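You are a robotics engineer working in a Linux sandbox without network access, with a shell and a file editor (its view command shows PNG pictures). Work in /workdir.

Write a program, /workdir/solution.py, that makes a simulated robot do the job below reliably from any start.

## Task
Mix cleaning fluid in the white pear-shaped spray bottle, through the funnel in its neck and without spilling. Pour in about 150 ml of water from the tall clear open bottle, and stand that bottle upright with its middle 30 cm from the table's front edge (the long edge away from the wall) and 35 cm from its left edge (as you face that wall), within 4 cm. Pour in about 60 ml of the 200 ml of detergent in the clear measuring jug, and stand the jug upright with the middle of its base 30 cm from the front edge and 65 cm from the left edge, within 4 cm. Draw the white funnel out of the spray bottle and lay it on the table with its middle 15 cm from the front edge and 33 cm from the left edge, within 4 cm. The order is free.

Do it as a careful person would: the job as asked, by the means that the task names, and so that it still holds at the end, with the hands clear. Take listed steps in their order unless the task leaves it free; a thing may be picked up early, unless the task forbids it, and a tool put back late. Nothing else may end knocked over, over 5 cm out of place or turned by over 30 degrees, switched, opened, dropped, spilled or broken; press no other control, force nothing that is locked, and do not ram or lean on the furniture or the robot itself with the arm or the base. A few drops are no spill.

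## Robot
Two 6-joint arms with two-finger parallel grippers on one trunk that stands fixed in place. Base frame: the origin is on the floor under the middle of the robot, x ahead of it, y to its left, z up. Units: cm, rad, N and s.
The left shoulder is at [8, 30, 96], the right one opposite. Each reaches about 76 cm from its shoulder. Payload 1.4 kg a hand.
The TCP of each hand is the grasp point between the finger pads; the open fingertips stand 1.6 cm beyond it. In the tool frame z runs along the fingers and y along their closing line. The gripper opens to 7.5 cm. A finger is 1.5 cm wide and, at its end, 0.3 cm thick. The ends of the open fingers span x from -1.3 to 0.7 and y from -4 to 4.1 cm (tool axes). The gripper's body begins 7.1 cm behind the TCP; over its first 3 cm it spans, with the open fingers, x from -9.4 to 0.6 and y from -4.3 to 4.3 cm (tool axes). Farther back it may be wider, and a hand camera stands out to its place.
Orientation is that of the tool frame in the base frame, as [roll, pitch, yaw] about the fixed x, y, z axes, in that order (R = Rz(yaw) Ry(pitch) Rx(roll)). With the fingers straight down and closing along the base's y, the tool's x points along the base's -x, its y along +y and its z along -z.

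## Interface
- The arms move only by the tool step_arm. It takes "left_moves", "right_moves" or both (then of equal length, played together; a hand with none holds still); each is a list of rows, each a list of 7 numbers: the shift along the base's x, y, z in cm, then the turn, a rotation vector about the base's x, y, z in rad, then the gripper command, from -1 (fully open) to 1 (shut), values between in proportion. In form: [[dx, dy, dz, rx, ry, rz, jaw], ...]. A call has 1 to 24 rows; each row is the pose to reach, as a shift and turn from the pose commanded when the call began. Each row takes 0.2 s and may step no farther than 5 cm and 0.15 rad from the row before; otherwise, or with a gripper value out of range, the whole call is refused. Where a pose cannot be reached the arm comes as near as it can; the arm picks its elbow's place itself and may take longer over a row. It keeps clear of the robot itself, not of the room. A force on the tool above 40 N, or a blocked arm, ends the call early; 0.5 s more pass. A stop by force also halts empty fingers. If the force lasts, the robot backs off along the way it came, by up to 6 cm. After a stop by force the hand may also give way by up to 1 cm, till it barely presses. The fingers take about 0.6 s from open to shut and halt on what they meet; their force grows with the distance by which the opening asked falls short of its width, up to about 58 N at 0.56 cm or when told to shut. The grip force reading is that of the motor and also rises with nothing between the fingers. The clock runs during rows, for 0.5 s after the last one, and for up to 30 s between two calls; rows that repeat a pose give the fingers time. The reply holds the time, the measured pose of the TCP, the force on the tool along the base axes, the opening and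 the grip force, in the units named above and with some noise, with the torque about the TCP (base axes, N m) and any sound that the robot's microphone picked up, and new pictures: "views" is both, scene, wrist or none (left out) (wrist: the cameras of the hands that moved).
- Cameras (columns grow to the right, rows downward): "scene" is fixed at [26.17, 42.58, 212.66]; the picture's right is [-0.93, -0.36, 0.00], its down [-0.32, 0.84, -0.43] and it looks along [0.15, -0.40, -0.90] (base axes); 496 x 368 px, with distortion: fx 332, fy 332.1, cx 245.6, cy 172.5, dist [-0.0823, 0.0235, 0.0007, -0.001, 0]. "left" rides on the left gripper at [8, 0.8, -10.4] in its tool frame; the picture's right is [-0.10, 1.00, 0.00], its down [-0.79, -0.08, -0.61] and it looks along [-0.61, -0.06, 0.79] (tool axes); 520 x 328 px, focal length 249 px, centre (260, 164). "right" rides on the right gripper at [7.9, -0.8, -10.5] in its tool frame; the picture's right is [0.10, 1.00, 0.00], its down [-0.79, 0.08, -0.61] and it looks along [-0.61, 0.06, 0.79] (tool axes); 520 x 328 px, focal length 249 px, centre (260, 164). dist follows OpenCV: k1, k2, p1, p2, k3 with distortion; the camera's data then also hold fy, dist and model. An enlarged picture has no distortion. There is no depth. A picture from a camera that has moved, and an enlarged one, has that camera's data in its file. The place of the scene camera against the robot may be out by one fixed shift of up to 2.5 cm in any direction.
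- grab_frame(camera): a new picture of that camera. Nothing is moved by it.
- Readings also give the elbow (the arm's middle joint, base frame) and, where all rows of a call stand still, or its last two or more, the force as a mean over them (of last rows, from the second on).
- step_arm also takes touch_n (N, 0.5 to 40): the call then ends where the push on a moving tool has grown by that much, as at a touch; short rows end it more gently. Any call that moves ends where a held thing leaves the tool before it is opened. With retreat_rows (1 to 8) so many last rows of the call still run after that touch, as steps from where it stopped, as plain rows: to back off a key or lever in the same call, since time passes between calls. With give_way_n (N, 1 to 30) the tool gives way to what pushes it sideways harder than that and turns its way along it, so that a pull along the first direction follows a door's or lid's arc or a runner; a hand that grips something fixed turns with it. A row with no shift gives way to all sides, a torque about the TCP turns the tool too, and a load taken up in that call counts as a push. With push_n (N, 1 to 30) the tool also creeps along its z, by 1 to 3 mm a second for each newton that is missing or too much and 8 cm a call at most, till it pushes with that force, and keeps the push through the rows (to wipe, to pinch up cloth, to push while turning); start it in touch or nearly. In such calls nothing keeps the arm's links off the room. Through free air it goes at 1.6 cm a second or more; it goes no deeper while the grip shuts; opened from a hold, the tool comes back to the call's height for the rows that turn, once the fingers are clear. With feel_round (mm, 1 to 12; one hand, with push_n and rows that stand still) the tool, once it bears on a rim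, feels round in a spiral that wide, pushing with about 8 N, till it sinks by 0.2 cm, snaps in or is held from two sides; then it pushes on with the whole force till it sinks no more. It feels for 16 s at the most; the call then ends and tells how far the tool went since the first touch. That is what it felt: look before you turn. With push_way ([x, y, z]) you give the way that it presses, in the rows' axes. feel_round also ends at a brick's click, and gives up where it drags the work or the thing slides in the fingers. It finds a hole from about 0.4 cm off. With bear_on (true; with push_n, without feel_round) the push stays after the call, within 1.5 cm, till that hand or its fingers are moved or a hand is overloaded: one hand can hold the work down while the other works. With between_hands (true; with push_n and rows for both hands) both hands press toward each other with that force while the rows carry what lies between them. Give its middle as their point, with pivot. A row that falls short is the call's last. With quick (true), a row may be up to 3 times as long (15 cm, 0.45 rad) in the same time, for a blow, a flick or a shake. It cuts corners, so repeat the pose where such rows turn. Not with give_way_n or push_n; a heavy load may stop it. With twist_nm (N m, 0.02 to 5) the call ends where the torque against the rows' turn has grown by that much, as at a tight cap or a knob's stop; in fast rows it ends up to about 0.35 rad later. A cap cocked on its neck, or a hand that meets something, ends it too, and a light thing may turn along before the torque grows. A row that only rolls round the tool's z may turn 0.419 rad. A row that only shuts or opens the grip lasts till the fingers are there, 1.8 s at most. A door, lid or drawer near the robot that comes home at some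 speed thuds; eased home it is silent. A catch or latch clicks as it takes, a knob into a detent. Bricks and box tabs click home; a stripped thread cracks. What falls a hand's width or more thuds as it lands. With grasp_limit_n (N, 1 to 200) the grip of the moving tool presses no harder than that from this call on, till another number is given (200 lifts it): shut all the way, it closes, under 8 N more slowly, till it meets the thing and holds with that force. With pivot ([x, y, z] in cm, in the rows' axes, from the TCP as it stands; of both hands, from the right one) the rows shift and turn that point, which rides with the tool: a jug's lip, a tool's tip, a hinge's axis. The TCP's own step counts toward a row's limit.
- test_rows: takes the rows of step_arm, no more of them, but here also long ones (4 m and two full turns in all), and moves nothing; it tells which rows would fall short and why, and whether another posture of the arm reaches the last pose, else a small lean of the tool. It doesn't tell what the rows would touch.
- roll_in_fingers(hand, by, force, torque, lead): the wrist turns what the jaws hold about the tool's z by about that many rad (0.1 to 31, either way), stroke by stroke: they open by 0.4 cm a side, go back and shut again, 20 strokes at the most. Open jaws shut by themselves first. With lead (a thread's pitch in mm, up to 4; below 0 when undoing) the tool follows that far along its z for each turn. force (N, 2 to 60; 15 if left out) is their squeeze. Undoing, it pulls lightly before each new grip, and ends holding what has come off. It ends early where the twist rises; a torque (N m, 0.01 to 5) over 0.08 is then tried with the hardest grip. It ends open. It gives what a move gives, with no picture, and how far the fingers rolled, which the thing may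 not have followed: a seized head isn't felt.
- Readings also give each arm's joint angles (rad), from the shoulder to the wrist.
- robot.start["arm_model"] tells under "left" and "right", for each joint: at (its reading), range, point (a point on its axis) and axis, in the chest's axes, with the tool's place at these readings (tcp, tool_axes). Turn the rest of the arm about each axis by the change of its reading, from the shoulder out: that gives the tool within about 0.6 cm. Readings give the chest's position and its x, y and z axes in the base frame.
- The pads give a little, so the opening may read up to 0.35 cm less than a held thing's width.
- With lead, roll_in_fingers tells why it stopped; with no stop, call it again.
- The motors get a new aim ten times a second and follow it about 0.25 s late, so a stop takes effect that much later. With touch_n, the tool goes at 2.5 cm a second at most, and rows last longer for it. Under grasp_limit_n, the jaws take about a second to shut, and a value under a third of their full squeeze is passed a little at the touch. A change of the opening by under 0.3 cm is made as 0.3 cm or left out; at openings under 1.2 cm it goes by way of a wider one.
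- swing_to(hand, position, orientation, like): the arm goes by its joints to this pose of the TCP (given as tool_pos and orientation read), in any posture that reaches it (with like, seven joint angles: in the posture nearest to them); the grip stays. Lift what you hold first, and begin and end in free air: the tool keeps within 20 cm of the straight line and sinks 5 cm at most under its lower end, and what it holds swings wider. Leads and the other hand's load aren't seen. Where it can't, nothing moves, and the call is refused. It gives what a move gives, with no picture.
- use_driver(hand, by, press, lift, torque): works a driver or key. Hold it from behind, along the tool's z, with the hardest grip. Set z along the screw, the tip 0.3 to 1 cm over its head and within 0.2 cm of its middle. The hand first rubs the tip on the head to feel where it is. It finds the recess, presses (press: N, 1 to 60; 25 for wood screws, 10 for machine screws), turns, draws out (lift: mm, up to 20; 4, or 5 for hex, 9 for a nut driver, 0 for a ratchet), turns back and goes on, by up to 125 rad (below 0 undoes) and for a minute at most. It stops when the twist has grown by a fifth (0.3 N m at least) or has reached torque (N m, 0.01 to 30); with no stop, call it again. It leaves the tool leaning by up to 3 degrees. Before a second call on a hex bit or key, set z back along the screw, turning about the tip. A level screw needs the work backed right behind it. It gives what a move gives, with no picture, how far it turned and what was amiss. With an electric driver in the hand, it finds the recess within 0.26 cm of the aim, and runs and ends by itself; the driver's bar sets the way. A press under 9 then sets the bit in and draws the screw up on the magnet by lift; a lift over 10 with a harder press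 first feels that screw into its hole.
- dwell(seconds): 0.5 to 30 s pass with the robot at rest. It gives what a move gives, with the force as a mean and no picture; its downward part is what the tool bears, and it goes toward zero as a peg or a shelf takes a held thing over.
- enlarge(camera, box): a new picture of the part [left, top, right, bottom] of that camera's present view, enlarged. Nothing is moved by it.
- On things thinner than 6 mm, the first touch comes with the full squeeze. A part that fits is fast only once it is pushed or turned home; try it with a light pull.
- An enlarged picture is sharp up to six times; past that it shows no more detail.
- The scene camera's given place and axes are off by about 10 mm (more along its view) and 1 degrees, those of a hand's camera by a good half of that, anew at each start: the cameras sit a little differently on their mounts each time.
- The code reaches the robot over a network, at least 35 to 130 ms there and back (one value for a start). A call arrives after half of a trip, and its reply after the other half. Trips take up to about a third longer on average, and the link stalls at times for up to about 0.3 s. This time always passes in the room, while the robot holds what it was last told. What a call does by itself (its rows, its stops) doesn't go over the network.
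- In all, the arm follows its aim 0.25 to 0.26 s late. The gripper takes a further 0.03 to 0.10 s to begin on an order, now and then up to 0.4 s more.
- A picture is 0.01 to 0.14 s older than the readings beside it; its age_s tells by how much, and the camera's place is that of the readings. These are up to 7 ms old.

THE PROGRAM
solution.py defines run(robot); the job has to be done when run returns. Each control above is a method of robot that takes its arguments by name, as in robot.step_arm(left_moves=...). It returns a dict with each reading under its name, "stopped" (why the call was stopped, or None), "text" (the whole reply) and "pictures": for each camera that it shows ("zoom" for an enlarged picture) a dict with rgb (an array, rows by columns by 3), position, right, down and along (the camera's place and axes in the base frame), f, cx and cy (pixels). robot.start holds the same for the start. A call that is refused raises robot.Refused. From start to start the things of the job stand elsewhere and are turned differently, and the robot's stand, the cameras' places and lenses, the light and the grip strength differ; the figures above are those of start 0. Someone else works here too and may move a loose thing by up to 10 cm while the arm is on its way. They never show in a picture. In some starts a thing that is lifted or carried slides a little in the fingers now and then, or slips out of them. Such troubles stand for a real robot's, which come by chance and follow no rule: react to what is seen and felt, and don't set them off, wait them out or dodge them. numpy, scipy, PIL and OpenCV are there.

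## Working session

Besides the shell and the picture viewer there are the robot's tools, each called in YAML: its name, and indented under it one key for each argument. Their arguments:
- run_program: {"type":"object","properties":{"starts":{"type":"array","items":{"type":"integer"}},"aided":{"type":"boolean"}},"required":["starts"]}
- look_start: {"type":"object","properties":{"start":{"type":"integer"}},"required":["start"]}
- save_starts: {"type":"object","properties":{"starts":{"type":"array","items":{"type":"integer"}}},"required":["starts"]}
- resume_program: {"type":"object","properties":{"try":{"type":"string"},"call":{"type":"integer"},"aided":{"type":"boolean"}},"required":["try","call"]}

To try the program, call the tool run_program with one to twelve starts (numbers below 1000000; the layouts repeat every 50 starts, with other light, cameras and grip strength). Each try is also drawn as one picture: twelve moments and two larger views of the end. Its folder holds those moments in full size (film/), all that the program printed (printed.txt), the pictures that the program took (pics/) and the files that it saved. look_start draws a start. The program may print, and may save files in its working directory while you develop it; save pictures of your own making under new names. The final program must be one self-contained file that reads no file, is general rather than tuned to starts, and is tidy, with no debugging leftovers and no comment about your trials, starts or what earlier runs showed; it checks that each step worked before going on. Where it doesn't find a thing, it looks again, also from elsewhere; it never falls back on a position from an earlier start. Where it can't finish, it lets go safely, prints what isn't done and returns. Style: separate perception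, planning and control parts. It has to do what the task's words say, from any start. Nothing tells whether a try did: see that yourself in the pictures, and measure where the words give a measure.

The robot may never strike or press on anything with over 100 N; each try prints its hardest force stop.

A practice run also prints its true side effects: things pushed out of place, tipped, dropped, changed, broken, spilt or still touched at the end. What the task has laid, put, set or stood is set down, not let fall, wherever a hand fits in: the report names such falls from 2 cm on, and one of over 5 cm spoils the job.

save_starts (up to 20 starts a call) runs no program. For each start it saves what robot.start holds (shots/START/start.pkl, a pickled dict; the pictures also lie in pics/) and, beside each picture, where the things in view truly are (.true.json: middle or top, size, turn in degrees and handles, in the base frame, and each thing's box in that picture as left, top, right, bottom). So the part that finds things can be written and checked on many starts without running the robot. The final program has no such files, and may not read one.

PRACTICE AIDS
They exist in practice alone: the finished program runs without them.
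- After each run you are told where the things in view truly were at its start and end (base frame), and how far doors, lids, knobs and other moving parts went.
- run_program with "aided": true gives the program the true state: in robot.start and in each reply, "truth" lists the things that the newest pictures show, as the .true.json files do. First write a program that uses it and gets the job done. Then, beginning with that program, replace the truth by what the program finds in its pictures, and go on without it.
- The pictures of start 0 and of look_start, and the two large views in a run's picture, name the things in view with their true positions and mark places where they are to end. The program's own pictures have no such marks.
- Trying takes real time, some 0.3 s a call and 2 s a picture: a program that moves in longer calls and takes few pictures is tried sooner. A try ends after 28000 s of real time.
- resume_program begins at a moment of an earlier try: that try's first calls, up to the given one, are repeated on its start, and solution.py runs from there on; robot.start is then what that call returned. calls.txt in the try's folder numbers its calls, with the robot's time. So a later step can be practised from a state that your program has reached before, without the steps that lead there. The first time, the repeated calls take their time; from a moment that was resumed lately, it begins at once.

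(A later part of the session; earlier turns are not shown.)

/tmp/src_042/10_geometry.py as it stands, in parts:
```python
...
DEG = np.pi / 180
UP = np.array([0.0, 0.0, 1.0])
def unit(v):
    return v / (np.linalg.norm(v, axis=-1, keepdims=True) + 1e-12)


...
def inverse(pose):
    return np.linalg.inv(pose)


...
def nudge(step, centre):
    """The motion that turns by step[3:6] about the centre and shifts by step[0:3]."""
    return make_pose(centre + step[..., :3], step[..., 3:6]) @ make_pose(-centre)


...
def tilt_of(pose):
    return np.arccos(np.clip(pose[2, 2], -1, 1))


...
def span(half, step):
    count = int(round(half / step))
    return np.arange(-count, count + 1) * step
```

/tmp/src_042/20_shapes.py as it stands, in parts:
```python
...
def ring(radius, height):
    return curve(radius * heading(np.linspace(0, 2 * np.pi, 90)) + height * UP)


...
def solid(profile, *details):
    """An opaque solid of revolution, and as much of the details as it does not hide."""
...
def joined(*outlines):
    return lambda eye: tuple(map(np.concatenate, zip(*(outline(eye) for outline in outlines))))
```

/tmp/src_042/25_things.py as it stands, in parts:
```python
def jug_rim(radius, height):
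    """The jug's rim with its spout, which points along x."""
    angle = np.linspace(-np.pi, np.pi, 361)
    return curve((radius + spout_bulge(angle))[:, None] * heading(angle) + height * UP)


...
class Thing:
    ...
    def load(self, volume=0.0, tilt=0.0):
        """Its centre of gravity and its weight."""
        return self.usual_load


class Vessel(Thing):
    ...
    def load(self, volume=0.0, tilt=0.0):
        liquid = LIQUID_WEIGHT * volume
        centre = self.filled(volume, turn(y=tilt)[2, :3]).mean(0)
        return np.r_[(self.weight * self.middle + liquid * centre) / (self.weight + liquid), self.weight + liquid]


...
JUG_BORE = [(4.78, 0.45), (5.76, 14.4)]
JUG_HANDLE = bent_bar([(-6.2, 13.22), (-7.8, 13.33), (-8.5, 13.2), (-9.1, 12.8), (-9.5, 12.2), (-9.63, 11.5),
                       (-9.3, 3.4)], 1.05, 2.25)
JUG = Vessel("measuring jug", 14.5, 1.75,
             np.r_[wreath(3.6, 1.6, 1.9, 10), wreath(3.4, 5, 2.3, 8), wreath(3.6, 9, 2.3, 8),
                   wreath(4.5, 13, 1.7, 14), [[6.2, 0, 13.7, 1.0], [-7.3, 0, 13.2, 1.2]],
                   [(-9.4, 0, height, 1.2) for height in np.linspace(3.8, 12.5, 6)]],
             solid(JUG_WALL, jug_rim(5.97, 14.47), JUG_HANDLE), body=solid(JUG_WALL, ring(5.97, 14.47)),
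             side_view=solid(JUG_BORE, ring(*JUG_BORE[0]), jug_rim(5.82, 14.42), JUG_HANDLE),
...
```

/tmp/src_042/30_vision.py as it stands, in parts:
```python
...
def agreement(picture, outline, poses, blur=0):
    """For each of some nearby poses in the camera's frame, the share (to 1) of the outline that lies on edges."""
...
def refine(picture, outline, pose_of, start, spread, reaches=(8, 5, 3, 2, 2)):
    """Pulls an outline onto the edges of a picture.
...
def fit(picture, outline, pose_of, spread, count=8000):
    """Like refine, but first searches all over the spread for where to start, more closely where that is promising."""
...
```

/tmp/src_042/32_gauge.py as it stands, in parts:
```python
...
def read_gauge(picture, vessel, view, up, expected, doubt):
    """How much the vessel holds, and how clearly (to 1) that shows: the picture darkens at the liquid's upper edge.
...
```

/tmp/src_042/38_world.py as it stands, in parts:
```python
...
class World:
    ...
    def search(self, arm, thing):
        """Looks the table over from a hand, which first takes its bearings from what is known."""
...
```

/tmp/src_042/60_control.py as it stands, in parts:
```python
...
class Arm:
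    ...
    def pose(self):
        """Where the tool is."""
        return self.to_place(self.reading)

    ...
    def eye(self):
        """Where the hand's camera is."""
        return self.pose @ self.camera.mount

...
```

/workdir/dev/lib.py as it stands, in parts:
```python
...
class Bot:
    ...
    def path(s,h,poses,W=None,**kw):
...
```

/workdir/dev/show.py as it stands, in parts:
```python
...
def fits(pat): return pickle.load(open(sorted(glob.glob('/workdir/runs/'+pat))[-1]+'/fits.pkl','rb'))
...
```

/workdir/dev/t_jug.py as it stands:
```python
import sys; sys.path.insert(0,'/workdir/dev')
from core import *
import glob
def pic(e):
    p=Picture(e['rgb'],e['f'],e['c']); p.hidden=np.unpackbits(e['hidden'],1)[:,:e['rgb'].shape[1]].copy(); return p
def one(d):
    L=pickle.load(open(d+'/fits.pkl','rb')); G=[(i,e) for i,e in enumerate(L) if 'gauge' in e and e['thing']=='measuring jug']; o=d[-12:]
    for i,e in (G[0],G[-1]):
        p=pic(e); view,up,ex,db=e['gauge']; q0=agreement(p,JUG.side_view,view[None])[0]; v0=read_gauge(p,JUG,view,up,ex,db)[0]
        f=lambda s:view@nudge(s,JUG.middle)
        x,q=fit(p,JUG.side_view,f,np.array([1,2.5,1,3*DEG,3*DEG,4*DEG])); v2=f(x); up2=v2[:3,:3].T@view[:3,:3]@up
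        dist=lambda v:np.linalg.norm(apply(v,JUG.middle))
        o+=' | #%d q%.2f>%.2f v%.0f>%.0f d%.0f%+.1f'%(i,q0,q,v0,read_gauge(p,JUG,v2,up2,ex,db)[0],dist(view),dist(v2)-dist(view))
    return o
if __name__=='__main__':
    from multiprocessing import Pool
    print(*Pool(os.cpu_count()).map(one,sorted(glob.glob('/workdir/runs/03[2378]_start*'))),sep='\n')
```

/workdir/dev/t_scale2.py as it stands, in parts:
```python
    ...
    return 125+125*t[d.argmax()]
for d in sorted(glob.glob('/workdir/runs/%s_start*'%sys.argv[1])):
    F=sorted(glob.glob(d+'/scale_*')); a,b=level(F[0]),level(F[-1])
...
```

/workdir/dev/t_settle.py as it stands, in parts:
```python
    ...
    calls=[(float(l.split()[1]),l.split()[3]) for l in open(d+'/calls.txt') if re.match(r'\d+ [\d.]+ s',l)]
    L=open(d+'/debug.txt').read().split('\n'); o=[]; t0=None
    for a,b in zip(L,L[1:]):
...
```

View /workdir/dev/m.png

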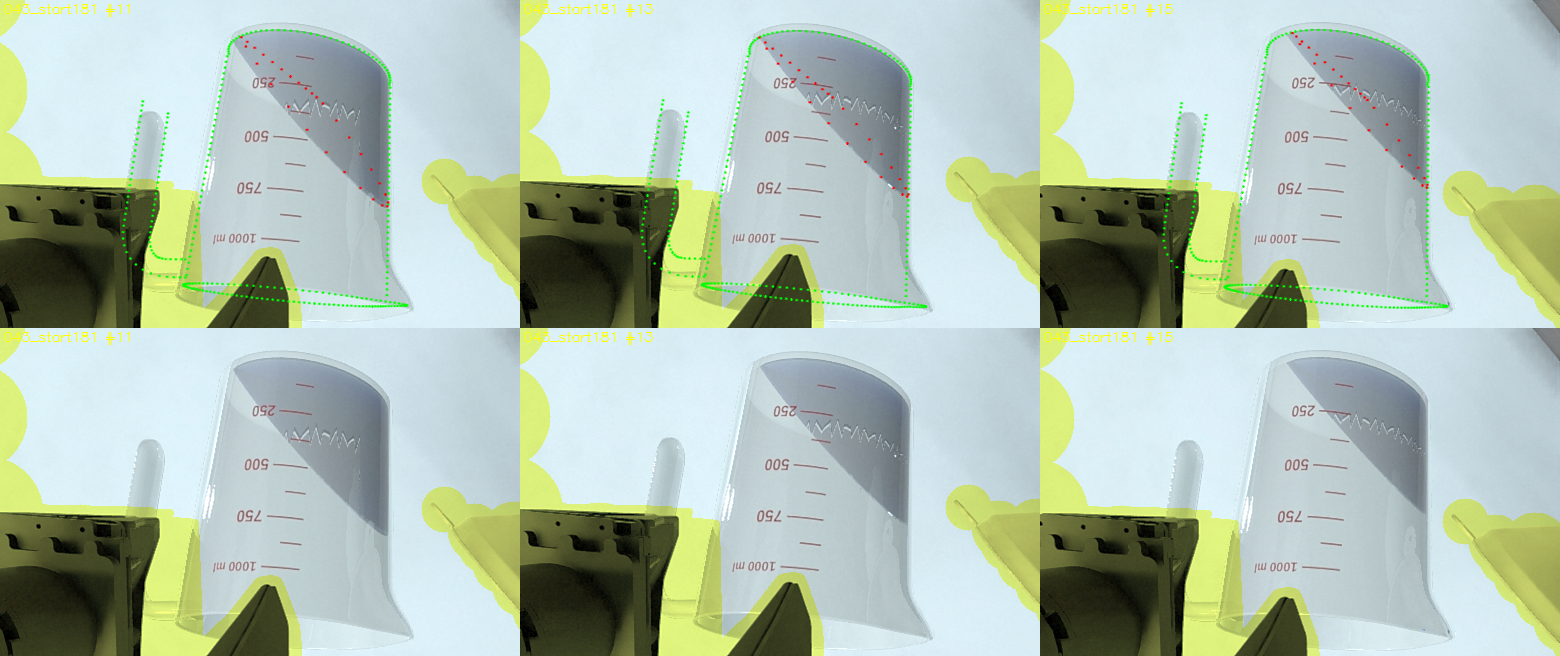

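```bash
cd /workdir/dev; sed -n '/^def solid/,/^def [a-z_]*(.*):$/p' src/20_shapes.py | head -24; grep -n "def ring" -A4 src/20_shapes.py; grep -n "def joined" -A6 src/20_shapes.py; grep -n "def jug_rim" -A8 src/25_things.py; cat > t_roll.py <<'E'
from t_jug import *
import re
def cases():
    out=[]
    for d in sorted(sum([glob.glob('/workdir/runs/%s_start*'%r) for r in '032 033 037 038 039 040 042 043'.split()],[])):
        L=None
        for line in open(d+'/debug.txt'):
            m=re.search(r'watch J #(\d+)',line)
            if m:
                L=L or pickle.load(open(d+'/fits.pkl','rb')); e=L[int(m[1])]
                if tilt_of(e['place'])>30*DEG:
                    r=[float(x) for x in re.search(r'in tool \[.*?\] \[(.*?)\]',line)[1].split()]
                    out.append(dict(e,name=d.split('/')[-1].replace('start','')+'#'+m[1],intool=r))
            if 'GAUGE J' in line: break
        # the camera's up direction comes from the gauged picture
        mine=[e for e in out if e['name'].startswith(d.split('/')[-1].replace('start','')+'#')]
        if mine and 'gauge' in mine[-1]:
            v,up=mine[-1]['gauge'][:2]
            for e in mine:
                if '043' in d or e is mine[-1]: e['camup']=v[:3,:3]@up
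    return [e for e in out if 'camup' in e]
if not os.path.exists('/tmp/roll.pkl'): pickle.dump(cases(),open('/tmp/roll.pkl','wb'))
CASES=pickle.load(open('/tmp/roll.pkl','rb'))
def vol(p,e,v): return read_gauge(p,JUG,v,v[:3,:3].T@e['camup'],205,40)
def rimangle(v): eye=inverse(v)[:3,3]; return np.arctan2(eye[2]-14.42,np.hypot(*eye[:2]))/DEG
V={'V0':JUG.side_view,'V1':joined(solid(JUG_BORE,JUG_HANDLE),ring(*JUG_BORE[0]),jug_rim(5.82,14.42))}
def land(e):
    p=pic(e); view=e['pose']; f=lambda s:view@nudge(s,JUG.middle); o_=e['name']
    for k,m in V.items():
        R=[]
        for a in range(-12,13,3):
            o=np.r_[0,0,0,a*DEG,0,0]
            x,q=fit(p,m,lambda s:f(s+o),np.array([.3,1.2,.4,1*DEG,1.5*DEG,3*DEG]),1500); v=f(x+o); R.append('%+.0f:%.2f/%.0f'%(rimangle(v),q,vol(p,e,v)[0]))
        o_+='\n  '+k+' '+' '.join(R)
    return o_
if __name__=='__main__':
    from multiprocessing import Pool
    print(len(CASES),'rim angles',sorted(round(rimangle(e['pose'])) for e in CASES))
    print(*Pool(2).map(land,[e for e in CASES if e['name'] in ('043_181#7','043_181#11','042_169#40','032_35#50','042_181#37')]),sep='\n')
E
time python t_roll.py
```

```text
def solid(profile, *details):
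    """An opaque solid of revolution, and as much of the details as it does not hide."""
    whole = joined(revolved(profile), *details)
    radius, height = np.transpose(profile)

    def outline(eye):
        points, tangents = whole(eye)
        probes = points + np.arange(1.0, 22.0)[:, None, None] * unit(eye - points)
        walls = np.interp(probes[..., 2], height, radius, left=0, right=0)
        clear = (np.hypot(probes[..., 0], probes[..., 1]) > walls - 0.1).all(0)
        return points[clear], tangents[clear]

    return outline


def near_side(rings):
18:def ring(radius, height):
19-    return curve(radius * heading(np.linspace(0, 2 * np.pi, 90)) + height * UP)
20-
21-
22-def revolved(profile):
84:def joined(*outlines):
85-    return lambda eye: tuple(map(np.concatenate, zip(*(outline(eye) for outline in outlines))))
1:def jug_rim(radius, height):
2-    """The jug's rim with its spout, which points along x."""
3-    angle = np.linspace(-np.pi, np.pi, 361)
4-    return curve((radius + spout_bulge(angle))[:, None] * heading(angle) + height * UP)
5-
6-
7-def spout_bulge(angle):
8-    """How far the jug's rim stands out at this angle from its spout."""
9-    return np.interp(np.abs(angle) / DEG, [0, 4, 8, 14, 20, 28, 36], [1.22, 1.14, 0.96, 0.61, 0.29, 0.07, 0])
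80 rim angles [-60, -59, -58, -55, -55, -54, -52, -51, -51, -49, -49, -49, -48, -48, -48, -47, -43, -41, -12, -12, -10, -9, -9, -9, -8, -8, -7, -7, -6, -6, -5, -5, -5, -4, -4, -4, -3, -3, -2, -2, -2, -1, 0, 0, 0, 0, 0, 0, 0, 0, 0, 0, 0, 0, 0, 0, 0, 0, 0, 1, 1, 1, 1, 2, 2, 2, 2, 2, 4, 4, 4, 4, 4, 5, 5, 5, 6, 9, 9, 12]
032_35#50
  V0 +10:0.59/206 +6:0.77/206 +6:0.79/206 +5:0.80/206 +0:0.76/233 -1:0.73/244 -6:0.61/227 -8:0.60/231 -11:0.53/241
  V1 +9:0.53/206 +6:0.68/206 +6:0.70/205 +5:0.70/206 +0:0.66/233 -1:0.64/234 -2:0.59/231 -6:0.53/219 -9:0.38/232
042_169#40
  V0 +8:0.63/209 +7:0.75/208 +6:0.78/208 +6:0.77/210 +0:0.77/241 -0:0.76/240 -4:0.61/263 -7:0.55/279 -11:0.48/247
  V1 +9:0.56/209 +7:0.65/208 +6:0.67/208 +6:0.67/210 +0:0.65/241 -1:0.63/243 -2:0.57/240 -7:0.50/222 -9:0.38/213
042_181#37
  V0 +11:0.52/225 +2:0.73/200 +1:0.87/201 +0:0.88/201 +0:0.87/201 -1:0.85/207 -4:0.77/215 -7:0.66/233 -10:0.57/238
  V1 +11:0.47/225 +8:0.53/218 +1:0.76/201 +0:0.76/201 -0:0.76/201 -0:0.76/202 -1:0.75/203 -2:0.66/206 -10:0.43/239
043_181#7
  V0 +12:0.58/224 +6:0.69/208 +4:0.80/206 +4:0.81/203 +0:0.79/223 -0:0.79/224 -6:0.69/224 -8:0.61/229 -10:0.52/253
  V1 +12:0.51/224 +7:0.60/207 +4:0.70/205 +4:0.70/203 +0:0.69/223 -0:0.69/223 -3:0.60/218 -6:0.47/223 -10:0.38/267
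043_181#11
  V0 +14:0.60/207 +10:0.76/207 +9:0.77/207 +6:0.68/220 +3:0.68/237 +1:0.72/249 -1:0.73/250 -4:0.63/268 -7:0.56/274
  V1 +16:0.51/233 +10:0.69/205 +9:0.69/205 +8:0.64/207 +4:0.56/235 +1:0.61/251 -1:0.62/252 -4:0.55/240 -6:0.47/233
real	0m48.359s
user	1m24.252s
sys	0m3.897s
```

```bash
cd /workdir/dev; grep -n "class Vessel" -A16 src/25_things.py | grep -n "self\.\|def"; grep -n "class Thing" -A14 src/25_things.py | grep "self\.\|def"; cat > t_roll2.py <<'E'
from t_roll import *
import time
PEN=float(os.environ.get('PEN',.06)); KEEP=float(os.environ.get('KEEP',.01))
def settle(p,view,T=JUG):
    line=np.array([1.,0,0]); spread=np.r_[0.8,0.8,0.8,1.5*DEG,2*DEG,3*DEG]
    def merit(pose):
        edge_on=np.exp(-(unit(inverse(pose)[:3,3]-T.lip*UP)[2]/(2.5*DEG))**2)
        return agreement(p,T.side_view,pose[None])[0]-PEN*edge_on
    R=[(merit(view)+KEEP,view)]
    for a in span(24*DEG,3*DEG):
        start=view@nudge(np.r_[0,0,0,a*line],T.middle)
        x,_=refine(p,T.side_view,lambda s:start@nudge(s,T.middle),np.zeros(6),spread,(12,10,8,5,3,3,2))
        v=start@nudge(x,T.middle); R.append((merit(v),v))
    return max(R,key=lambda r:r[0])
def one(e):
    p=pic(e); t=time.time(); q,v=settle(p,e['pose']); t=time.time()-t
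    return e['name'],vol(p,e,e['pose'])[0],vol(p,e,v)[0],rimangle(e['pose']),rimangle(v),q,t
def series(d):
    L=pickle.load(open(d+'/fits.pkl','rb')); A=[]
    for e in L:
        if 'gauge' in e and e['thing']=='measuring jug':
            p=pic(e); view,up,ex,db=e['gauge']; v=settle(p,view)[1]
            a=read_gauge(p,JUG,view,up,ex,db)[0]; A.append((a,a if v is view else read_gauge(p,JUG,v,v[:3,:3].T@view[:3,:3]@up,ex,db)[0]))
    return d[-12:],np.array(A)
if __name__=='__main__':
    from multiprocessing import Pool
    R=Pool(2).map(one,CASES); A=np.array([r[1:] for r in R])
    print('before %.1f+-%.1f after %.1f+-%.1f time %.2f'%(A[:,0].mean(),A[:,0].std(),A[:,1].mean(),A[:,1].std(),A[:,5].mean()))
    for r in R:
        if max(abs(r[1]-203),abs(r[2]-203))>7: print('%s v%.0f>%.0f rim%+.0f>%+.0f q%.2f'%r[:6])
    for d,A in Pool(2).map(series,sorted(glob.glob('/workdir/runs/0[34][7823]_start1??'))+glob.glob('/workdir/runs/0[34][823]_start78')):
        if np.ptp(A[:,1]-A[:,0])>4: print(d,A[:,0].round().astype(int),A[:,1].round().astype(int))
E
time python t_roll2.py
```

```text
6:64-    def __init__(self, *traits, bore, usual_fill, **views):
8:66-        self.usual_fill = usual_fill
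9:67-        self.usual_load = np.r_[self.middle, self.weight + LIQUID_WEIGHT * usual_fill]
10:68-        self.bore = np.array(bore, float)       # (inner radius, height) from the floor up to the lip
11:69-        self.lip = np.insert(self.bore[-1], 1, 0)
12:70-        heights = np.arange(self.bore[0, 1] + self.CELL / 2, self.lip[2], self.CELL)
13:71-        cells = lattice(span(6, self.CELL), span(6, self.CELL), heights)
14:72-        shares = np.clip((self.radius_at(cells[:, 2]) - np.hypot(cells[:, 0], cells[:, 1])) / self.CELL + 0.5, 0, 1)
15:73-        self.cells, self.volumes = cells[shares > 0], shares[shares > 0] * self.CELL ** 3
17:75-    def radius_at(self, heights):
42-    def __init__(self, name, height, weight, balls, outline, body=None, side_view=None, rests=(np.eye(4),)):
43-        self.name = name
44-        self.middle = height / 2 * UP
45-        self.weight = weight
46-        self.usual_load = np.r_[self.middle, weight]
47-        self.balls = balls
48-        self.outline = outline
49-        self.round = body is None
50-        self.body = body or outline             # the part of the outline that is the same all round
51-        self.side_view = side_view or outline   # the edges that show best from near by, against the wall
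52-        self.rests = rests                      # the poses in which it may be found on the table
before 203.2+-14.5 after 202.1+-9.9 time 0.34
032_35#50 v233>206 rim+0>+6 q0.79
037_109#48 v123>123 rim-51>-51 q0.73
038_104#40 v192>192 rim-60>-60 q0.78
038_78#65 v172>213 rim-3>-16 q0.64
039_20#11 v192>195 rim-10>-21 q0.76
039_3#8 v243>198 rim-43>-55 q0.81
039_9#7 v163>191 rim-49>-39 q0.66
042_169#40 v240>208 rim+0>+6 q0.77
042_179#46 v203>195 rim-6>-4 q0.73
042_182#51 v194>194 rim-59>-59 q0.79
042_78#54 v213>213 rim-7>-7 q0.67
043_160#11 v213>204 rim+0>+2 q0.78
043_169#7 v194>194 rim+0>+0 q0.79
043_169#9 v191>199 rim+0>-2 q0.79
043_169#11 v192>205 rim+0>-3 q0.78
043_181#7 v222>205 rim+0>+4 q0.80
043_181#9 v236>205 rim+1>+7 q0.79
043_181#11 v237>206 rim+4>+9 q0.78
037_start102 [201 182 172 151 145 134] [202 183 168 151 139 134]
037_start105 [207 189 171 157 149] [207 181 168 157 149]
037_start111 [200 176 159 151 141] [200 172 156 149 139]
037_start112 [200 181 161 150 143] [200 175 157 145 138]
037_start114 [208 196 173 159 151 146] [208 196 178 159 151 146]
038_start120 [205 190 171 155 152 144] [205 190 180 162 152 153]
038_start123 [206 189 172 156 152 148] [206 190 166 172 159 158]
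042_start166 [201 189 176 159 147 140] [201 203 176 159 147 140]
042_start169 [237 211 195 185 178] [207 195 180 171 165]
042_start179 [203 166 153 148 145] [195 161 150 144 142]
043_start160 [204 187 170 154 149 145] [202 187 169 154 149 150]
043_start169 [193 188 171 154 146 135] [204 201 185 162 153 145]
043_start181 [203 195 143] [203 170 143]
/042_start78 [212 203 174 168 176 176 170 158 152] [212 209 192 183 176 176 170 158 152]
/038_start78 [175 182 171 159 141 119 102] [211 207 196 188 169 153 144]
/043_start78 [204 199 185 161 151 143] [204 195 185 161 151 149]
real	2m53.854s
user	5m36.718s
sys	0m1.248s
```

```bash
cd /workdir/dev; wc -l src/*.py; cat src/38_world.py; cat t_roll2.py
```

```text
   134 src/10_geometry.py
    85 src/20_shapes.py
   179 src/25_things.py
   102 src/27_robot.py
   181 src/30_vision.py
    37 src/32_gauge.py
    90 src/34_scene.py
    58 src/36_handcam.py
   230 src/38_world.py
   359 src/50_planning.py
    66 src/55_dose.py
   238 src/60_control.py
   309 src/70_handling.py
   148 src/80_job.py
  2216 total
# ----------------------------------------------------------------------------------------------
# Perception: where everything is
#
# Places are kept in the scene camera's frame. Each arm has a bias that leads from its readings to
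# that frame; it is renewed whenever the hand's camera sees a thing whose place is known.
# ----------------------------------------------------------------------------------------------

# Fits better than these are trusted.
SURE = {SPRAYER: 0.62, BARE_SPRAYER: 0.55, JUG: 0.55, BOTTLE: 0.42, FUNNEL: 0.7}
SURE_FROM_HAND = 0.36
CLEARLY_BETTER = 0.06   # a fit has to be this much better than what is believed to replace it


class World:
    """The table, the things on it, and the looks that keep their places up to date."""

    def __init__(self, link, arms):
        self.scene = SceneCamera(link)
        self.arms = arms
        self.table = None
        self.places = {}                        # the poses of the things that are not in a hand
        self.clutter = np.zeros((0, 4))
        self.blind_spots = np.zeros((0, 3))     # places from which a hand's camera failed to see
        self.doubted = False                    # whether the first look from a hand has been put off once

    def balls(self, *but):
        """Balls that fill the things and the arms, but for those named."""
        places = {**self.places, **{arm.held: arm.held_place for arm in self.arms if arm.held}}
        parts = [place_balls(place, thing.balls) for thing, place in places.items() if thing not in but]
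        return np.concatenate([np.zeros((0, 4)), *parts, *(arm.balls() for arm in self.arms if arm not in but)])

    def _hide_others(self, picture, camera, point, *but):
        """Leaves out of the picture whatever is in front of the point."""
        balls = place_balls(inverse(camera), self.balls(*but) + [0, 0, 0, 0.4])
        picture.hide_balls(balls[np.linalg.norm(balls[:, :3], axis=1) < np.linalg.norm(point - camera[:3, 3])])

    def _free_spots(self, thing):
        """All spots on the near part of the table that no other thing takes."""
        spots = apply(self.table, lattice(np.arange(1, 50, 0.5), np.arange(-110, -2, 0.5), [0]))[:, :2]
        for other, place in self.places.items():
            if other is not thing:
                spots = spots[np.linalg.norm(spots - apply(place, other.middle)[:2], axis=1) > 6]
        return spots

    # From the scene camera

    def survey(self, things):
        """Looks the whole table over for these things; returns those that were not seen."""
        panorama, camera = self.scene.panorama(), self.scene.pose
        if self.table is None:
            self.table, camera = self.scene.find_table(panorama), self.scene.pose
        unseen = []
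        for thing in things:
            panorama.hide_balls(place_balls(inverse(camera), self.balls(thing)))
            if not self.refresh(thing, find_on_table(panorama, camera, thing, self._free_spots(thing))[0]):
                unseen.append(thing)
        panorama.hide_balls(place_balls(inverse(camera), self.balls() + [0, 0, 0, 2.5]))
        self.clutter = self.scene.find_clutter(panorama, self.table)
        return unseen

    def _close_up(self, thing, place, reach):
        picture = self.scene.close_up(apply(place, thing.middle), 14 + reach)
        self._hide_others(picture, self.scene.pose, place[:3, 3], thing)
        return picture

    def refresh(self, thing, guess=None):
        """Looks closely for a thing at a guessed place, or where it was and around there; tells whether it was seen."""
        known, guess = guess is None, self.places[thing] if guess is None else guess
        camera, middle = self.scene.pose, apply(guess, thing.middle)[:2]
        picture, view = self._close_up(thing, guess, 2), inverse(camera) @ guess
        share = share_shown(picture, thing.outline, view)
        if share < 0.35:
            return False
        place, quality = find_on_table(picture, camera, thing, middle + lattice(span(2, 0.35), span(2, 0.35)))
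        if quality > SURE[thing]:
            self.places[thing] = self._least_change(picture, thing, place, quality, share) if known else place
            return True
        if not known or share < 0.6:
            return False
        picture = self._close_up(thing, guess, 12)
        picture.hide_balls(place_balls(inverse(camera), self.balls(thing)))
        place, quality = find_on_table(picture, camera, thing, middle + lattice(span(12, 0.35), span(12, 0.35)))
        return quality > 0.8 * SURE[thing] and self.refresh(thing, place)

    def _least_change(self, picture, thing, seen, quality, share):
        """A thing is believed to have shifted or turned only if enough of it shows, and that fits clearly better."""
        old, view = self.places[thing], inverse(self.scene.pose)
        shifted, far = make_pose((seen - old)[:3, 3]) @ old, moved(seen, old) > 1.2
        for place, least_share, margin in ((old, 0.8, CLEARLY_BETTER), (shifted, 0.97, 0.04)):
            hidden = share < least_share and not far
            if hidden or quality < agreement_near(picture, thing.outline, view @ place, thing.middle) + margin:
                return place
        return shifted if thing.round else seen

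    def find_drop(self, arm):
        """How much lower than expected the thing hangs that an arm has just lifted."""
        thing, place = arm.held, arm.held_place
        picture, view = self._close_up(thing, place, 2), inverse(self.scene.pose)
        drops = np.arange(0, LIFT + 2, 0.75)
        fits = [refine(picture, thing.outline, lambda step: view @ nudge(step, arm.pose[:3, 3]) @ lower,
                       np.zeros(6), [0.35, 0.35, 0.6] + [2 * DEG] * 3, (7, 5, 3, 2))
                for lower in shift(z=-drops) @ place]
        best = np.argmax([quality for _, quality in fits] - CLEARLY_BETTER * (drops > 1))
        return drops[best] - fits[best][0][2]

    def check_still(self):
        """Makes sure that nothing on the table has moved; returns the things that were seen."""
        before = dict(self.places)
        seen = [thing for thing in before if self.refresh(thing)]
        for thing in seen:
            if not close_to(self.places[thing], before[thing], 1.5, 10 * DEG):
                raise Moved(f"the {thing.name} has moved")
        return seen

    # From the hands

    def search(self, arm, thing):
        """Looks the table over from a hand, which first takes its bearings from what is known."""
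        for landmark in set(self.places) - {thing}:
            with suppress(Trouble):
                self.sight(arm, landmark)
        picture = arm.camera.look(arm.opening)
        picture.hide_balls(place_balls(inverse(arm.eye), self.balls(thing, arm)))
        place, quality = find_on_table(picture, arm.eye, thing, self._free_spots(thing))
        found = quality > SURE_FROM_HAND + 0.16
        if found:
            self.places[thing] = place
        return found

    def _fit_from(self, arm, thing, pose_of, spread, enlarged):
        """Fits unknowns to what a hand's camera shows of the thing. Also tells whether they clearly differ from 0."""
        expected = pose_of(np.zeros(len(spread)))

        def cleared(picture):
            self._hide_others(picture, arm.eye, apply(arm.eye @ expected, thing.middle), thing, arm)
            for holder in self.arms:
                for corners in gripper_blocks(holder.opening) * (holder.held is thing and holder is not arm):
                    picture.hide(apply(inverse(arm.eye) @ holder.pose, corners), 2)
            return picture

        picture = cleared(arm.camera.look(arm.opening))
        values, quality = fit(picture, thing.side_view, pose_of, spread)
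        if quality < SURE_FROM_HAND:
            self.blind_spots = np.r_[self.blind_spots, [arm.eye[:3, 3]]]
            raise Trouble(f"the {arm.side} hand does not see the {thing.name}")
        if enlarged:
            picture = cleared(arm.camera.close_up(arm.opening, place_balls(pose_of(values), thing.balls)))
            values, quality = refine(picture, thing.side_view, pose_of, values, spread, (8, 5, 3, 3, 2))
        return values, quality > agreement_near(picture, thing.side_view, expected, thing.middle) + CLEARLY_BETTER

    def sight(self, arm, thing, enlarged=False):
        """Looks at a thing on the table from the hand; returns how far it was from where the arm expected it."""
        expected = inverse(arm.pose) @ self.places[thing]
        confirmed = thing in self.check_still()
        place, reading = self.places[thing], arm.reading
        tied = any(each.sighted_at is not None for each in self.arms)
        if not (tied or confirmed or self.doubted):     # the first look cannot tell a moved thing from a bias
            self.doubted = True
            raise Moved(f"the scene camera does not show the {thing.name} where it was")
        fresh = arm.sighted_at is not None and close_to(reading, arm.sighted_at, 14, 25 * DEG)
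        bias = arm.bias * np.r_[1, 1, [1 if fresh else 0.7] * 4]
        spread = np.r_[[1.0 if tied else 2.5] * 2, 0.35 if fresh else 0.5,
                       np.array([3, 3, 2]) * (0.45 if fresh else 1) * DEG, 2 * DEG]
        lever = reading[:3, 3] - apply(reading, WRIST)      # most of the play lies in the wrist

        def change(values):
            return np.concatenate([values[..., :3] + np.cross(values[..., 3:6], lever), values[..., 3:6]], -1)

        def pose_of(values):
            hand = nudge(bias + change(values), reading[:3, 3]) @ reading
            return inverse(hand @ arm.camera.mount) @ place @ turn(z=values[..., 6])

        values, _ = self._fit_from(arm, thing, pose_of, spread, enlarged)
        drift = values[:3] * [1, 1, 0] * (tied and not confirmed)
        self.places[thing] = make_pose(-drift) @ place @ turn(z=values[6])
        arm.bias, arm.sighted_at = bias + change(values) - np.r_[drift, 0, 0, 0], reading
        for other in self.arms:
            if other.sighted_at is None:
                other.bias[:2] = arm.bias[:2]
        surprise = moved(inverse(arm.pose) @ self.places[thing], expected)
        if fresh and surprise > 2.5:
            raise Moved(f"the {thing.name} is not where it was")
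        return surprise

    def check_seen(self, arm, thing):
        """Makes sure that a thing is still where this hand, which has not moved, last saw it."""
        self.check_still()
        view = inverse(arm.eye) @ self.places[thing]
        values, changed = self._fit_from(arm, thing, lambda step: view @ nudge(step, thing.middle),
                                         [1, 1, 0.1] + [0.3 * DEG] * 3, False)
        if changed and np.linalg.norm(values[:3]) > 0.7:
            raise Moved(f"the {thing.name} has moved")

    def sight_held(self, arm):
        """Looks from the hand at how the thing lies in its fingers."""
        view, hold = inverse(arm.hold @ arm.camera.mount), arm.hold
        values, changed = self._fit_from(arm, arm.held, lambda step: view @ nudge(step, hold[:3, 3]),
                                         [0.5] * 3 + [5 * DEG] * 3, False)
        if changed:
            arm.hold = inverse(nudge(values, hold[:3, 3])) @ hold

    def watch(self, watcher, arm, play, slide=1.6):
        """The pose of the held thing as the other hand sees it, and whether that clearly is not the expected one.

        It may be turned by about the play, and may have slid about this far.
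        """
        place, centre = arm.held_place, arm.hold[:3, 3]
        view = inverse(watcher.eye) @ place
        values, changed = self._fit_from(watcher, arm.held, lambda step: view @ nudge(step, centre),
                                         [0.8, 0.8, slide, play, play, play], True)
        return place @ nudge(values, centre), changed

    @staticmethod
    def look_for_turn(watcher, arm, seen):
        """The pose just seen, or one turned far from it between the pads if that fits the picture clearly better."""
        picture, outline, view = watcher.camera.latest, arm.held.side_view, inverse(watcher.eye) @ seen
        centre, closing_line = arm.hold[:3, 3], arm.hold[:3, 1]
        values, quality = fit(picture, outline, lambda step: view @ nudge(step, centre),
                              np.r_[0.8, 0.8, 1.6, (3 + 9 * np.abs(closing_line)) * DEG])
        better = quality > agreement(picture, outline, view[None])[0] + CLEARLY_BETTER
        return seen @ nudge(values, centre) if better and abs(values[3:] @ closing_line) > 6 * DEG else seen

    @staticmethod
    def gauge(viewer, vessel, place, expected, doubt):
        """What the vessel holds, by the latest picture of the viewer's camera."""
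        volume, clearness = read_gauge(viewer.camera.latest, vessel, inverse(viewer.eye) @ place, place[2, :3],
                                       expected, doubt)
        if clearness < 0.62:
            raise Trouble(f"the level in the {vessel.name} does not show")
        return volume
from t_roll import *
import time
PEN=float(os.environ.get('PEN',.06)); KEEP=float(os.environ.get('KEEP',.01))
def settle(p,view,T=JUG):
    line=np.array([1.,0,0]); spread=np.r_[0.8,0.8,0.8,1.5*DEG,2*DEG,3*DEG]
    def merit(pose):
        edge_on=np.exp(-(unit(inverse(pose)[:3,3]-T.lip*UP)[2]/(2.5*DEG))**2)
        return agreement(p,T.side_view,pose[None])[0]-PEN*edge_on
    R=[(merit(view)+KEEP,view)]
    for a in span(24*DEG,3*DEG):
        start=view@nudge(np.r_[0,0,0,a*line],T.middle)
        x,_=refine(p,T.side_view,lambda s:start@nudge(s,T.middle),np.zeros(6),spread,(12,10,8,5,3,3,2))
        v=start@nudge(x,T.middle); R.append((merit(v),v))
    return max(R,key=lambda r:r[0])
def one(e):
    p=pic(e); t=time.time(); q,v=settle(p,e['pose']); t=time.time()-t
    return e['name'],vol(p,e,e['pose'])[0],vol(p,e,v)[0],rimangle(e['pose']),rimangle(v),q,t
def series(d):
    L=pickle.load(open(d+'/fits.pkl','rb')); A=[]
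    for e in L:
        if 'gauge' in e and e['thing']=='measuring jug':
            p=pic(e); view,up,ex,db=e['gauge']; v=settle(p,view)[1]
            a=read_gauge(p,JUG,view,up,ex,db)[0]; A.append((a,a if v is view else read_gauge(p,JUG,v,v[:3,:3].T@view[:3,:3]@up,ex,db)[0]))
    return d[-12:],np.array(A)
if __name__=='__main__':
    from multiprocessing import Pool
    R=Pool(2).map(one,CASES); A=np.array([r[1:] for r in R])
    print('before %.1f+-%.1f after %.1f+-%.1f time %.2f'%(A[:,0].mean(),A[:,0].std(),A[:,1].mean(),A[:,1].std(),A[:,5].mean()))
    for r in R:
        if max(abs(r[1]-203),abs(r[2]-203))>7: print('%s v%.0f>%.0f rim%+.0f>%+.0f q%.2f'%r[:6])
    for d,A in Pool(2).map(series,sorted(glob.glob('/workdir/runs/0[34][7823]_start1??'))+glob.glob('/workdir/runs/0[34][823]_start78')):
        if np.ptp(A[:,1]-A[:,0])>4: print(d,A[:,0].round().astype(int),A[:,1].round().astype(int))
```

```bash
cd /workdir/dev; cat src/70_handling.py
```

```text
# ----------------------------------------------------------------------------------------------
# Control: taking, leaving and pouring
# ----------------------------------------------------------------------------------------------

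# A vessel that has slid or turned farther than this in the fingers is put down and taken anew.
MOST_SLIDE = 1.8
MOST_TURN = 10 * DEG


class Hands:
    """What the two arms do among the things on the table."""

    def __init__(self, link):
        self.arms = [Arm(link, side) for side in SIDES]
        self.world = World(link, self.arms)

    def other(self, arm):
        return self.arms[arm is self.arms[0]]

    def get_ready(self):
        """Brings the hands out of the scene camera's view and finds where their cameras sit."""
        for arm in self.arms:
            start = arm.aim[:3, 3]
            arm.move([tool_pose(start + 3 * UP, bearing(start - shoulder_of(arm.side)), 60 * DEG), rest_pose(arm.side)])
            for swivel in (-15, 15, 0):
                if arm.camera.calibrate():
                    break
                arm.move(rest_pose(arm.side) @ turn(x=swivel * DEG))
            else:
                raise Trouble(f"the {arm.side} camera does not see its fingers")

    def travel(self, arm, goal):
        space = Space(self.world, arm, arm.opening, arm.held, arm.hold)
        arm.move(space.route(arm.aim, goal), 0.6 if arm.held else 1.0)

    def park(self, arm):
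        rest = arm.to_place(rest_pose(arm.side))
        if moved(arm.aim, rest) > 1:
            self.travel(arm, rest)

    def locate(self, thing):
        """Makes sure where a thing is: where it was, else anywhere on the table, else as seen from a hand."""
        world = self.world
        if thing in world.places and world.refresh(thing):
            return
        for arm in self.arms:
            self.park(arm)
        if thing in world.places and world.refresh(thing) or not world.survey([thing]):
            return
        for arm in [each for each in self.arms if not each.held]:
            arm.set_opening(FULL_OPENING)
            self.travel(arm, lookout_pose(arm.side, world.table))
            found = world.search(arm, thing)
            self.park(arm)
            if found:
                return
        raise Trouble(f"the {thing.name} was not found")

    def take(self, thing, choice, stand=None):
        """Takes the thing as chosen and returns where it was. If it sits in a stand, the two are seen as one."""
        world, arm, grip, stand = self.world, choice.arm, choice.grip, stand or thing
        seat = inverse(world.places[stand]) @ choice.place
        self.park(self.other(arm))
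        arm.set_opening(grip.opening)
        self.travel(arm, choice.place @ grip.way[0])
        self._home_in(arm, stand, seat @ grip.way[0], 0.8)
        trail = [arm.goal]
        try:
            arm.move(shift(z=np.array([0.8, 0])) @ world.places[stand] @ seat @ grip.way[1], 0.7, trimmed=True)
            arm.settle()
            self._home_in(arm, stand, seat @ grip.way[1], 0.4)
            place = world.places[stand] @ seat
            trail.insert(0, arm.goal)
            arm.move(place @ grip.way[1:], 0.4, trimmed=True)
            arm.settle()
            world.check_still()
            arm.shut(thing, grip, place)
        except Trouble:
            arm.let_go(grip.opening)
            arm.move(arm.to_place(np.array(trail)), 0.4)
            raise
        del world.places[stand]
        return place

    def _home_in(self, arm, thing, pose, within):
        """Looks at the thing and puts the hand right, till it has this pose in the thing's frame."""
        for _ in range(3):
            if self.world.sight(arm, thing) < within:
                return
            arm.move(self.world.places[thing] @ pose, 0.7, trimmed=True)
            arm.settle()

    def check_hold(self, arm):
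        """Looks how the funnel has turned in the fingers; feels whether the bottle has slid down to its neck."""
        if arm.held is FUNNEL:
            with suppress(Trouble):
                self.world.sight_held(arm)
        if arm.held is BOTTLE and not arm.firm:
            self.check_drop(arm, BOTTLE_NECK - arm.hold[2, 3])

    def check_drop(self, arm, drop):
        """Gives up a thing that has slid this far down. If the table all but bears it, it is stood right there."""
        thing = arm.held
        if drop > MOST_SLIDE:
            arm.note_slide(arm.held_place @ shift(z=-drop))
            if arm.held_place[2, 3] < TABLE_HEIGHT + 2.5 or not arm.firm:
                upright = standing([0, 0, bearing(arm.held_place[:3, 0])])
                self.set_down(arm, shift(*(arm.aim - upright @ arm.hold)[:2, 3]) @ upright)
            raise Trouble(f"the {thing.name} slid in the fingers")

    def lift(self, arm, volume=0.0):
        arm.move(shift(z=np.array([0.3, LIFT])) @ arm.aim, 0.6, arm.burden(volume))
        if arm.held is not FUNNEL:
            self.check_drop(arm, self.world.find_drop(arm))

    def draw_out(self, arm, seated, lean):
        """Draws the funnel up through the neck, by its stem's place, as it may have tilted in the fingers."""
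        self.check_hold(arm)
        self.world.places[BARE_SPRAYER] = seated @ shift(z=-FUNNEL_SEAT)
        astray = (apply(arm.held_place, 1.5 * UP) - apply(seated, 1.5 * UP)) * [1, 1, 0]
        arm.move(make_pose(-np.clip(astray, -2, 2)) @ draw_poses(seated, arm, lean) @ inverse(seated) @ arm.pose,
                 0.3, arm.burden())
        arm.settle(0.8)

    def set_down(self, arm, place):
        """Lowers the held thing till the table bears it, lets go and draws the fingers back."""
        arm.by_joints = False
        arm.move(shift(z=np.array([-0.4, -0.3])) @ place @ arm.hold, 0.3, [arm.load, arm.load * [1, 1, 1, 0]], True)
        for _ in range(3):
            early = (arm.reading - arm.goal)[2, 3]
            if -1.2 < early < 1.5:
                break
            arm.note_slide(shift(z=-early) @ arm.held_place)
            arm.move(shift(z=-0.3) @ place @ arm.hold, 0.3)
        away = place @ arm.grip_with(arm.hold).way[1]
        self.world.places[arm.held] = place
        arm.let_go(arm.grip.opening)
        arm.move(away, 0.4)

    def leave(self, arm, place):
        """Carries the held thing to this place and sets it down."""
        self.travel(arm, shift(z=LIFT) @ place @ arm.hold)
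        self.check_hold(arm)
        self.world.check_still()
        arm.move(shift(z=1.5) @ place @ arm.hold, 0.4)
        early = (arm.reading - arm.goal)[2, 3]
        if early > 2.2:
            arm.note_slide(shift(z=-early) @ arm.held_place)
        else:
            arm.settle(0.5)
        self.set_down(arm, place)

    def back_off(self, arm):
        """Draws the fingers back from a thing that has slipped out; a vessel is reckoned to stand under them."""
        thing, arm.lost = arm.lost, None
        if isinstance(thing, Vessel):
            self.world.places[thing] = standing([*arm.held_place[:2, 3], bearing(arm.held_place[:3, 0])])
        if thing:
            arm.move(arm.aim @ inverse(arm.grip.way[-1]) @ arm.grip.way[1], 0.4)

    def put(self, arm, goal, limit=2 * TOO_RISKY):
        """Puts the held thing down at the goal.

        With no limit to the risk, a thing that has turned too far for the hand to clear the table is set down leaning.
        """
        self.check_hold(arm)
        taken = arm.grip.way[-1]
        for share in [1] if limit < np.inf else [1, 0.6, 0.3, 0]:
            hold = nudge(share * difference(arm.hold, taken), taken[:3, 3]) @ taken
            place, cost = plan_put(self.world, arm, arm.held, arm.grip_with(hold), goal)
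            if cost < limit:
                arm.hold = hold
                return self.leave(arm, place)
        raise Trouble(f"there is no room to put the {arm.held.name} down")


class Pour:
    """Tips the vessel in one hand over the funnel, a part of the dose at a time, while the other hand watches."""

    FLOW_TIME = 6.0

    def __init__(self, hands, arm, dose):
        self.hands, self.world, self.dose = hands, hands.world, dose
        self.arm, self.watcher, self.vessel = arm, hands.other(arm), arm.held
        self.stance = None
        self.tilt = 0.0
        self.seen = None    # the vessel's pose as the watcher last saw it

    def run(self):
        hands, world, arm, dose = self.hands, self.world, self.arm, self.dose
        hands.park(self.watcher)
        world.check_still()
        self.stance, cost = plan_pour(world, arm, self.vessel, arm.grip_with(arm.hold), dose.kept)
        if not cost < 2 * TOO_RISKY:
            raise Trouble(f"there is no room to pour from the {self.vessel.name}")
        hands.travel(arm, self._hand_at(0.0))
        hands.travel(self.watcher, plan_watch(world, self.watcher, arm, self.stance, dose.volume, dose.kept))
        bias = arm.bias
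        try:
            self._pour_dose()
        finally:
            if arm.firm:
                self._tip(0.0, 0.6)
            arm.bias = bias
        hands.park(self.watcher)

    def _pour_dose(self):
        dose = self.dose
        dose.begin()
        self.world.sight(self.watcher, SPRAYER, enlarged=True)
        self._raise()
        self._line_up()
        if self.vessel is JUG:      # dry runs, so that the first level is read in the same pose as the later ones
            for look in (self._line_up, self._look):
                self._trickle(dose.brink - 12 * DEG)
                look()
        dose.note_level(self._measure(dose.volume, 0.3 * dose.amount))
        for _ in range(12):
            if dose.done:
                return
            dose.note_pour(self._trickle(dose.next_tilt))
            self._look()
            dose.note_level(self._measure(dose.volume, 0.25 * dose.amount))
        raise Trouble(f"too little runs out of the {self.vessel.name}")

    def _hand_at(self, tilts):
        return pour_poses(self.world.places[SPRAYER], self.vessel, self.stance, tilts) @ self.arm.hold

    def _tip(self, tilt, pace, **options):
        """Tips the vessel to this tilt, allowing for the weight that runs out."""
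        tilts = np.linspace(self.tilt, tilt, 10)
        loads = [self.arm.burden(self.dose.left_at(max(each, self.tilt)), each) for each in tilts]
        self.arm.move(self._hand_at(tilts), pace, loads, **options)
        self.tilt = tilt

    def _raise(self):
        """Tips the upright vessel to where it is watched, unless it has slid down in the fingers."""
        drop = 0.0
        with suppress(Trouble):
            seen, changed = self.world.watch(self.watcher, self.arm, 2 * DEG, 3.0)
            drop = changed * (self.arm.held_place - seen)[2, 3]
        self.hands.check_drop(self.arm, drop)
        self._tip(WATCH_TILT, 0.6)

    def _watch(self, play):
        """Checks that the funnel is where it was, and returns how far the vessel has clearly shifted, in tool axes."""
        arm = self.arm
        self.world.check_seen(self.watcher, SPRAYER)
        seen, changed = self.world.watch(self.watcher, arm, play)
        self.seen = self.world.look_for_turn(self.watcher, arm, seen)
        change = difference(inverse(arm.pose) @ self.seen @ arm.hold, np.eye(4))
        if abs(change[4]) > MOST_TURN:
            arm.note_slide(self.seen)
            raise Trouble(f"the {self.vessel.name} turned in the fingers")
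        return changed * change[:3]

    def _line_up(self):
        """Finds how the vessel stands to the funnel. What is amiss is laid to the arm, unless it is a long slide."""
        arm = self.arm
        self._watch((3 if self.vessel is JUG else 1.2) * DEG)
        slide = (inverse(arm.held_place) @ self.seen)[2, 3]
        if slide < -MOST_SLIDE:
            arm.note_slide(arm.held_place @ shift(z=slide))
            raise Trouble(f"the {self.vessel.name} slid in the fingers")
        arm.bias = difference(self.seen @ arm.hold, arm.reading)

    def _look(self):
        """Checks that the vessel lies in the fingers as it did."""
        along, _, deep = self._watch(1.5 * DEG)
        if np.hypot(along, deep / 2) > (1.0 if self.vessel is JUG else 0.65):
            self.arm.note_slide(self.seen)
            raise Trouble(f"the {self.vessel.name} slid in the fingers")

    def _measure(self, expected, doubt):
        """The detergent shows to the watcher; water only to a camera that looks up at its surface from near by."""
        if self.vessel is JUG:
            return self.world.gauge(self.watcher, JUG, self.seen, expected, doubt)
        self._tip(0.0, 0.6)
        volume = self._measure_water(expected, doubt)
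        self._raise()
        self._look()
        return volume

    def _measure_water(self, expected, doubt):
        for pose in plan_gauges(self.world, self.arm, self._hand_at(0.0), expected):
            self.arm.move(pose, 0.5)
            self.arm.wait(1.0)
            self.arm.camera.look(self.arm.opening)
            with suppress(Trouble):
                return self.world.gauge(self.arm, BOTTLE, self.arm.held_place, expected, doubt)
        raise Trouble(f"the level in the {self.vessel.name} does not show")

    def _trickle(self, aim):
        """Lets run out what will at about this tilt; returns the tilt at which it did."""
        arm = self.arm
        try:
            self._tip(min(self.dose.brink - 5 * DEG, aim - 10 * DEG), 0.5)
            arm.settle()
            if self.dose.in_dips:
                self._tip(aim, 0.3, trimmed=True, pause=3)
                return aim
            self._tip(aim - 1.5 * DEG, 0.15, trimmed=True)
            self._tip(self.tilt + np.clip(aim - tilt_of(arm.held_place), 0, 3 * DEG), 0.12, trimmed=True)
            arm.wait(self.FLOW_TIME)
            return tilt_of(arm.held_place)
        finally:
            if arm.held:
                self.tilt = tilt_of(arm.aim @ inverse(arm.hold))
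                self._tip(WATCH_TILT, 0.5, trimmed=True)
```

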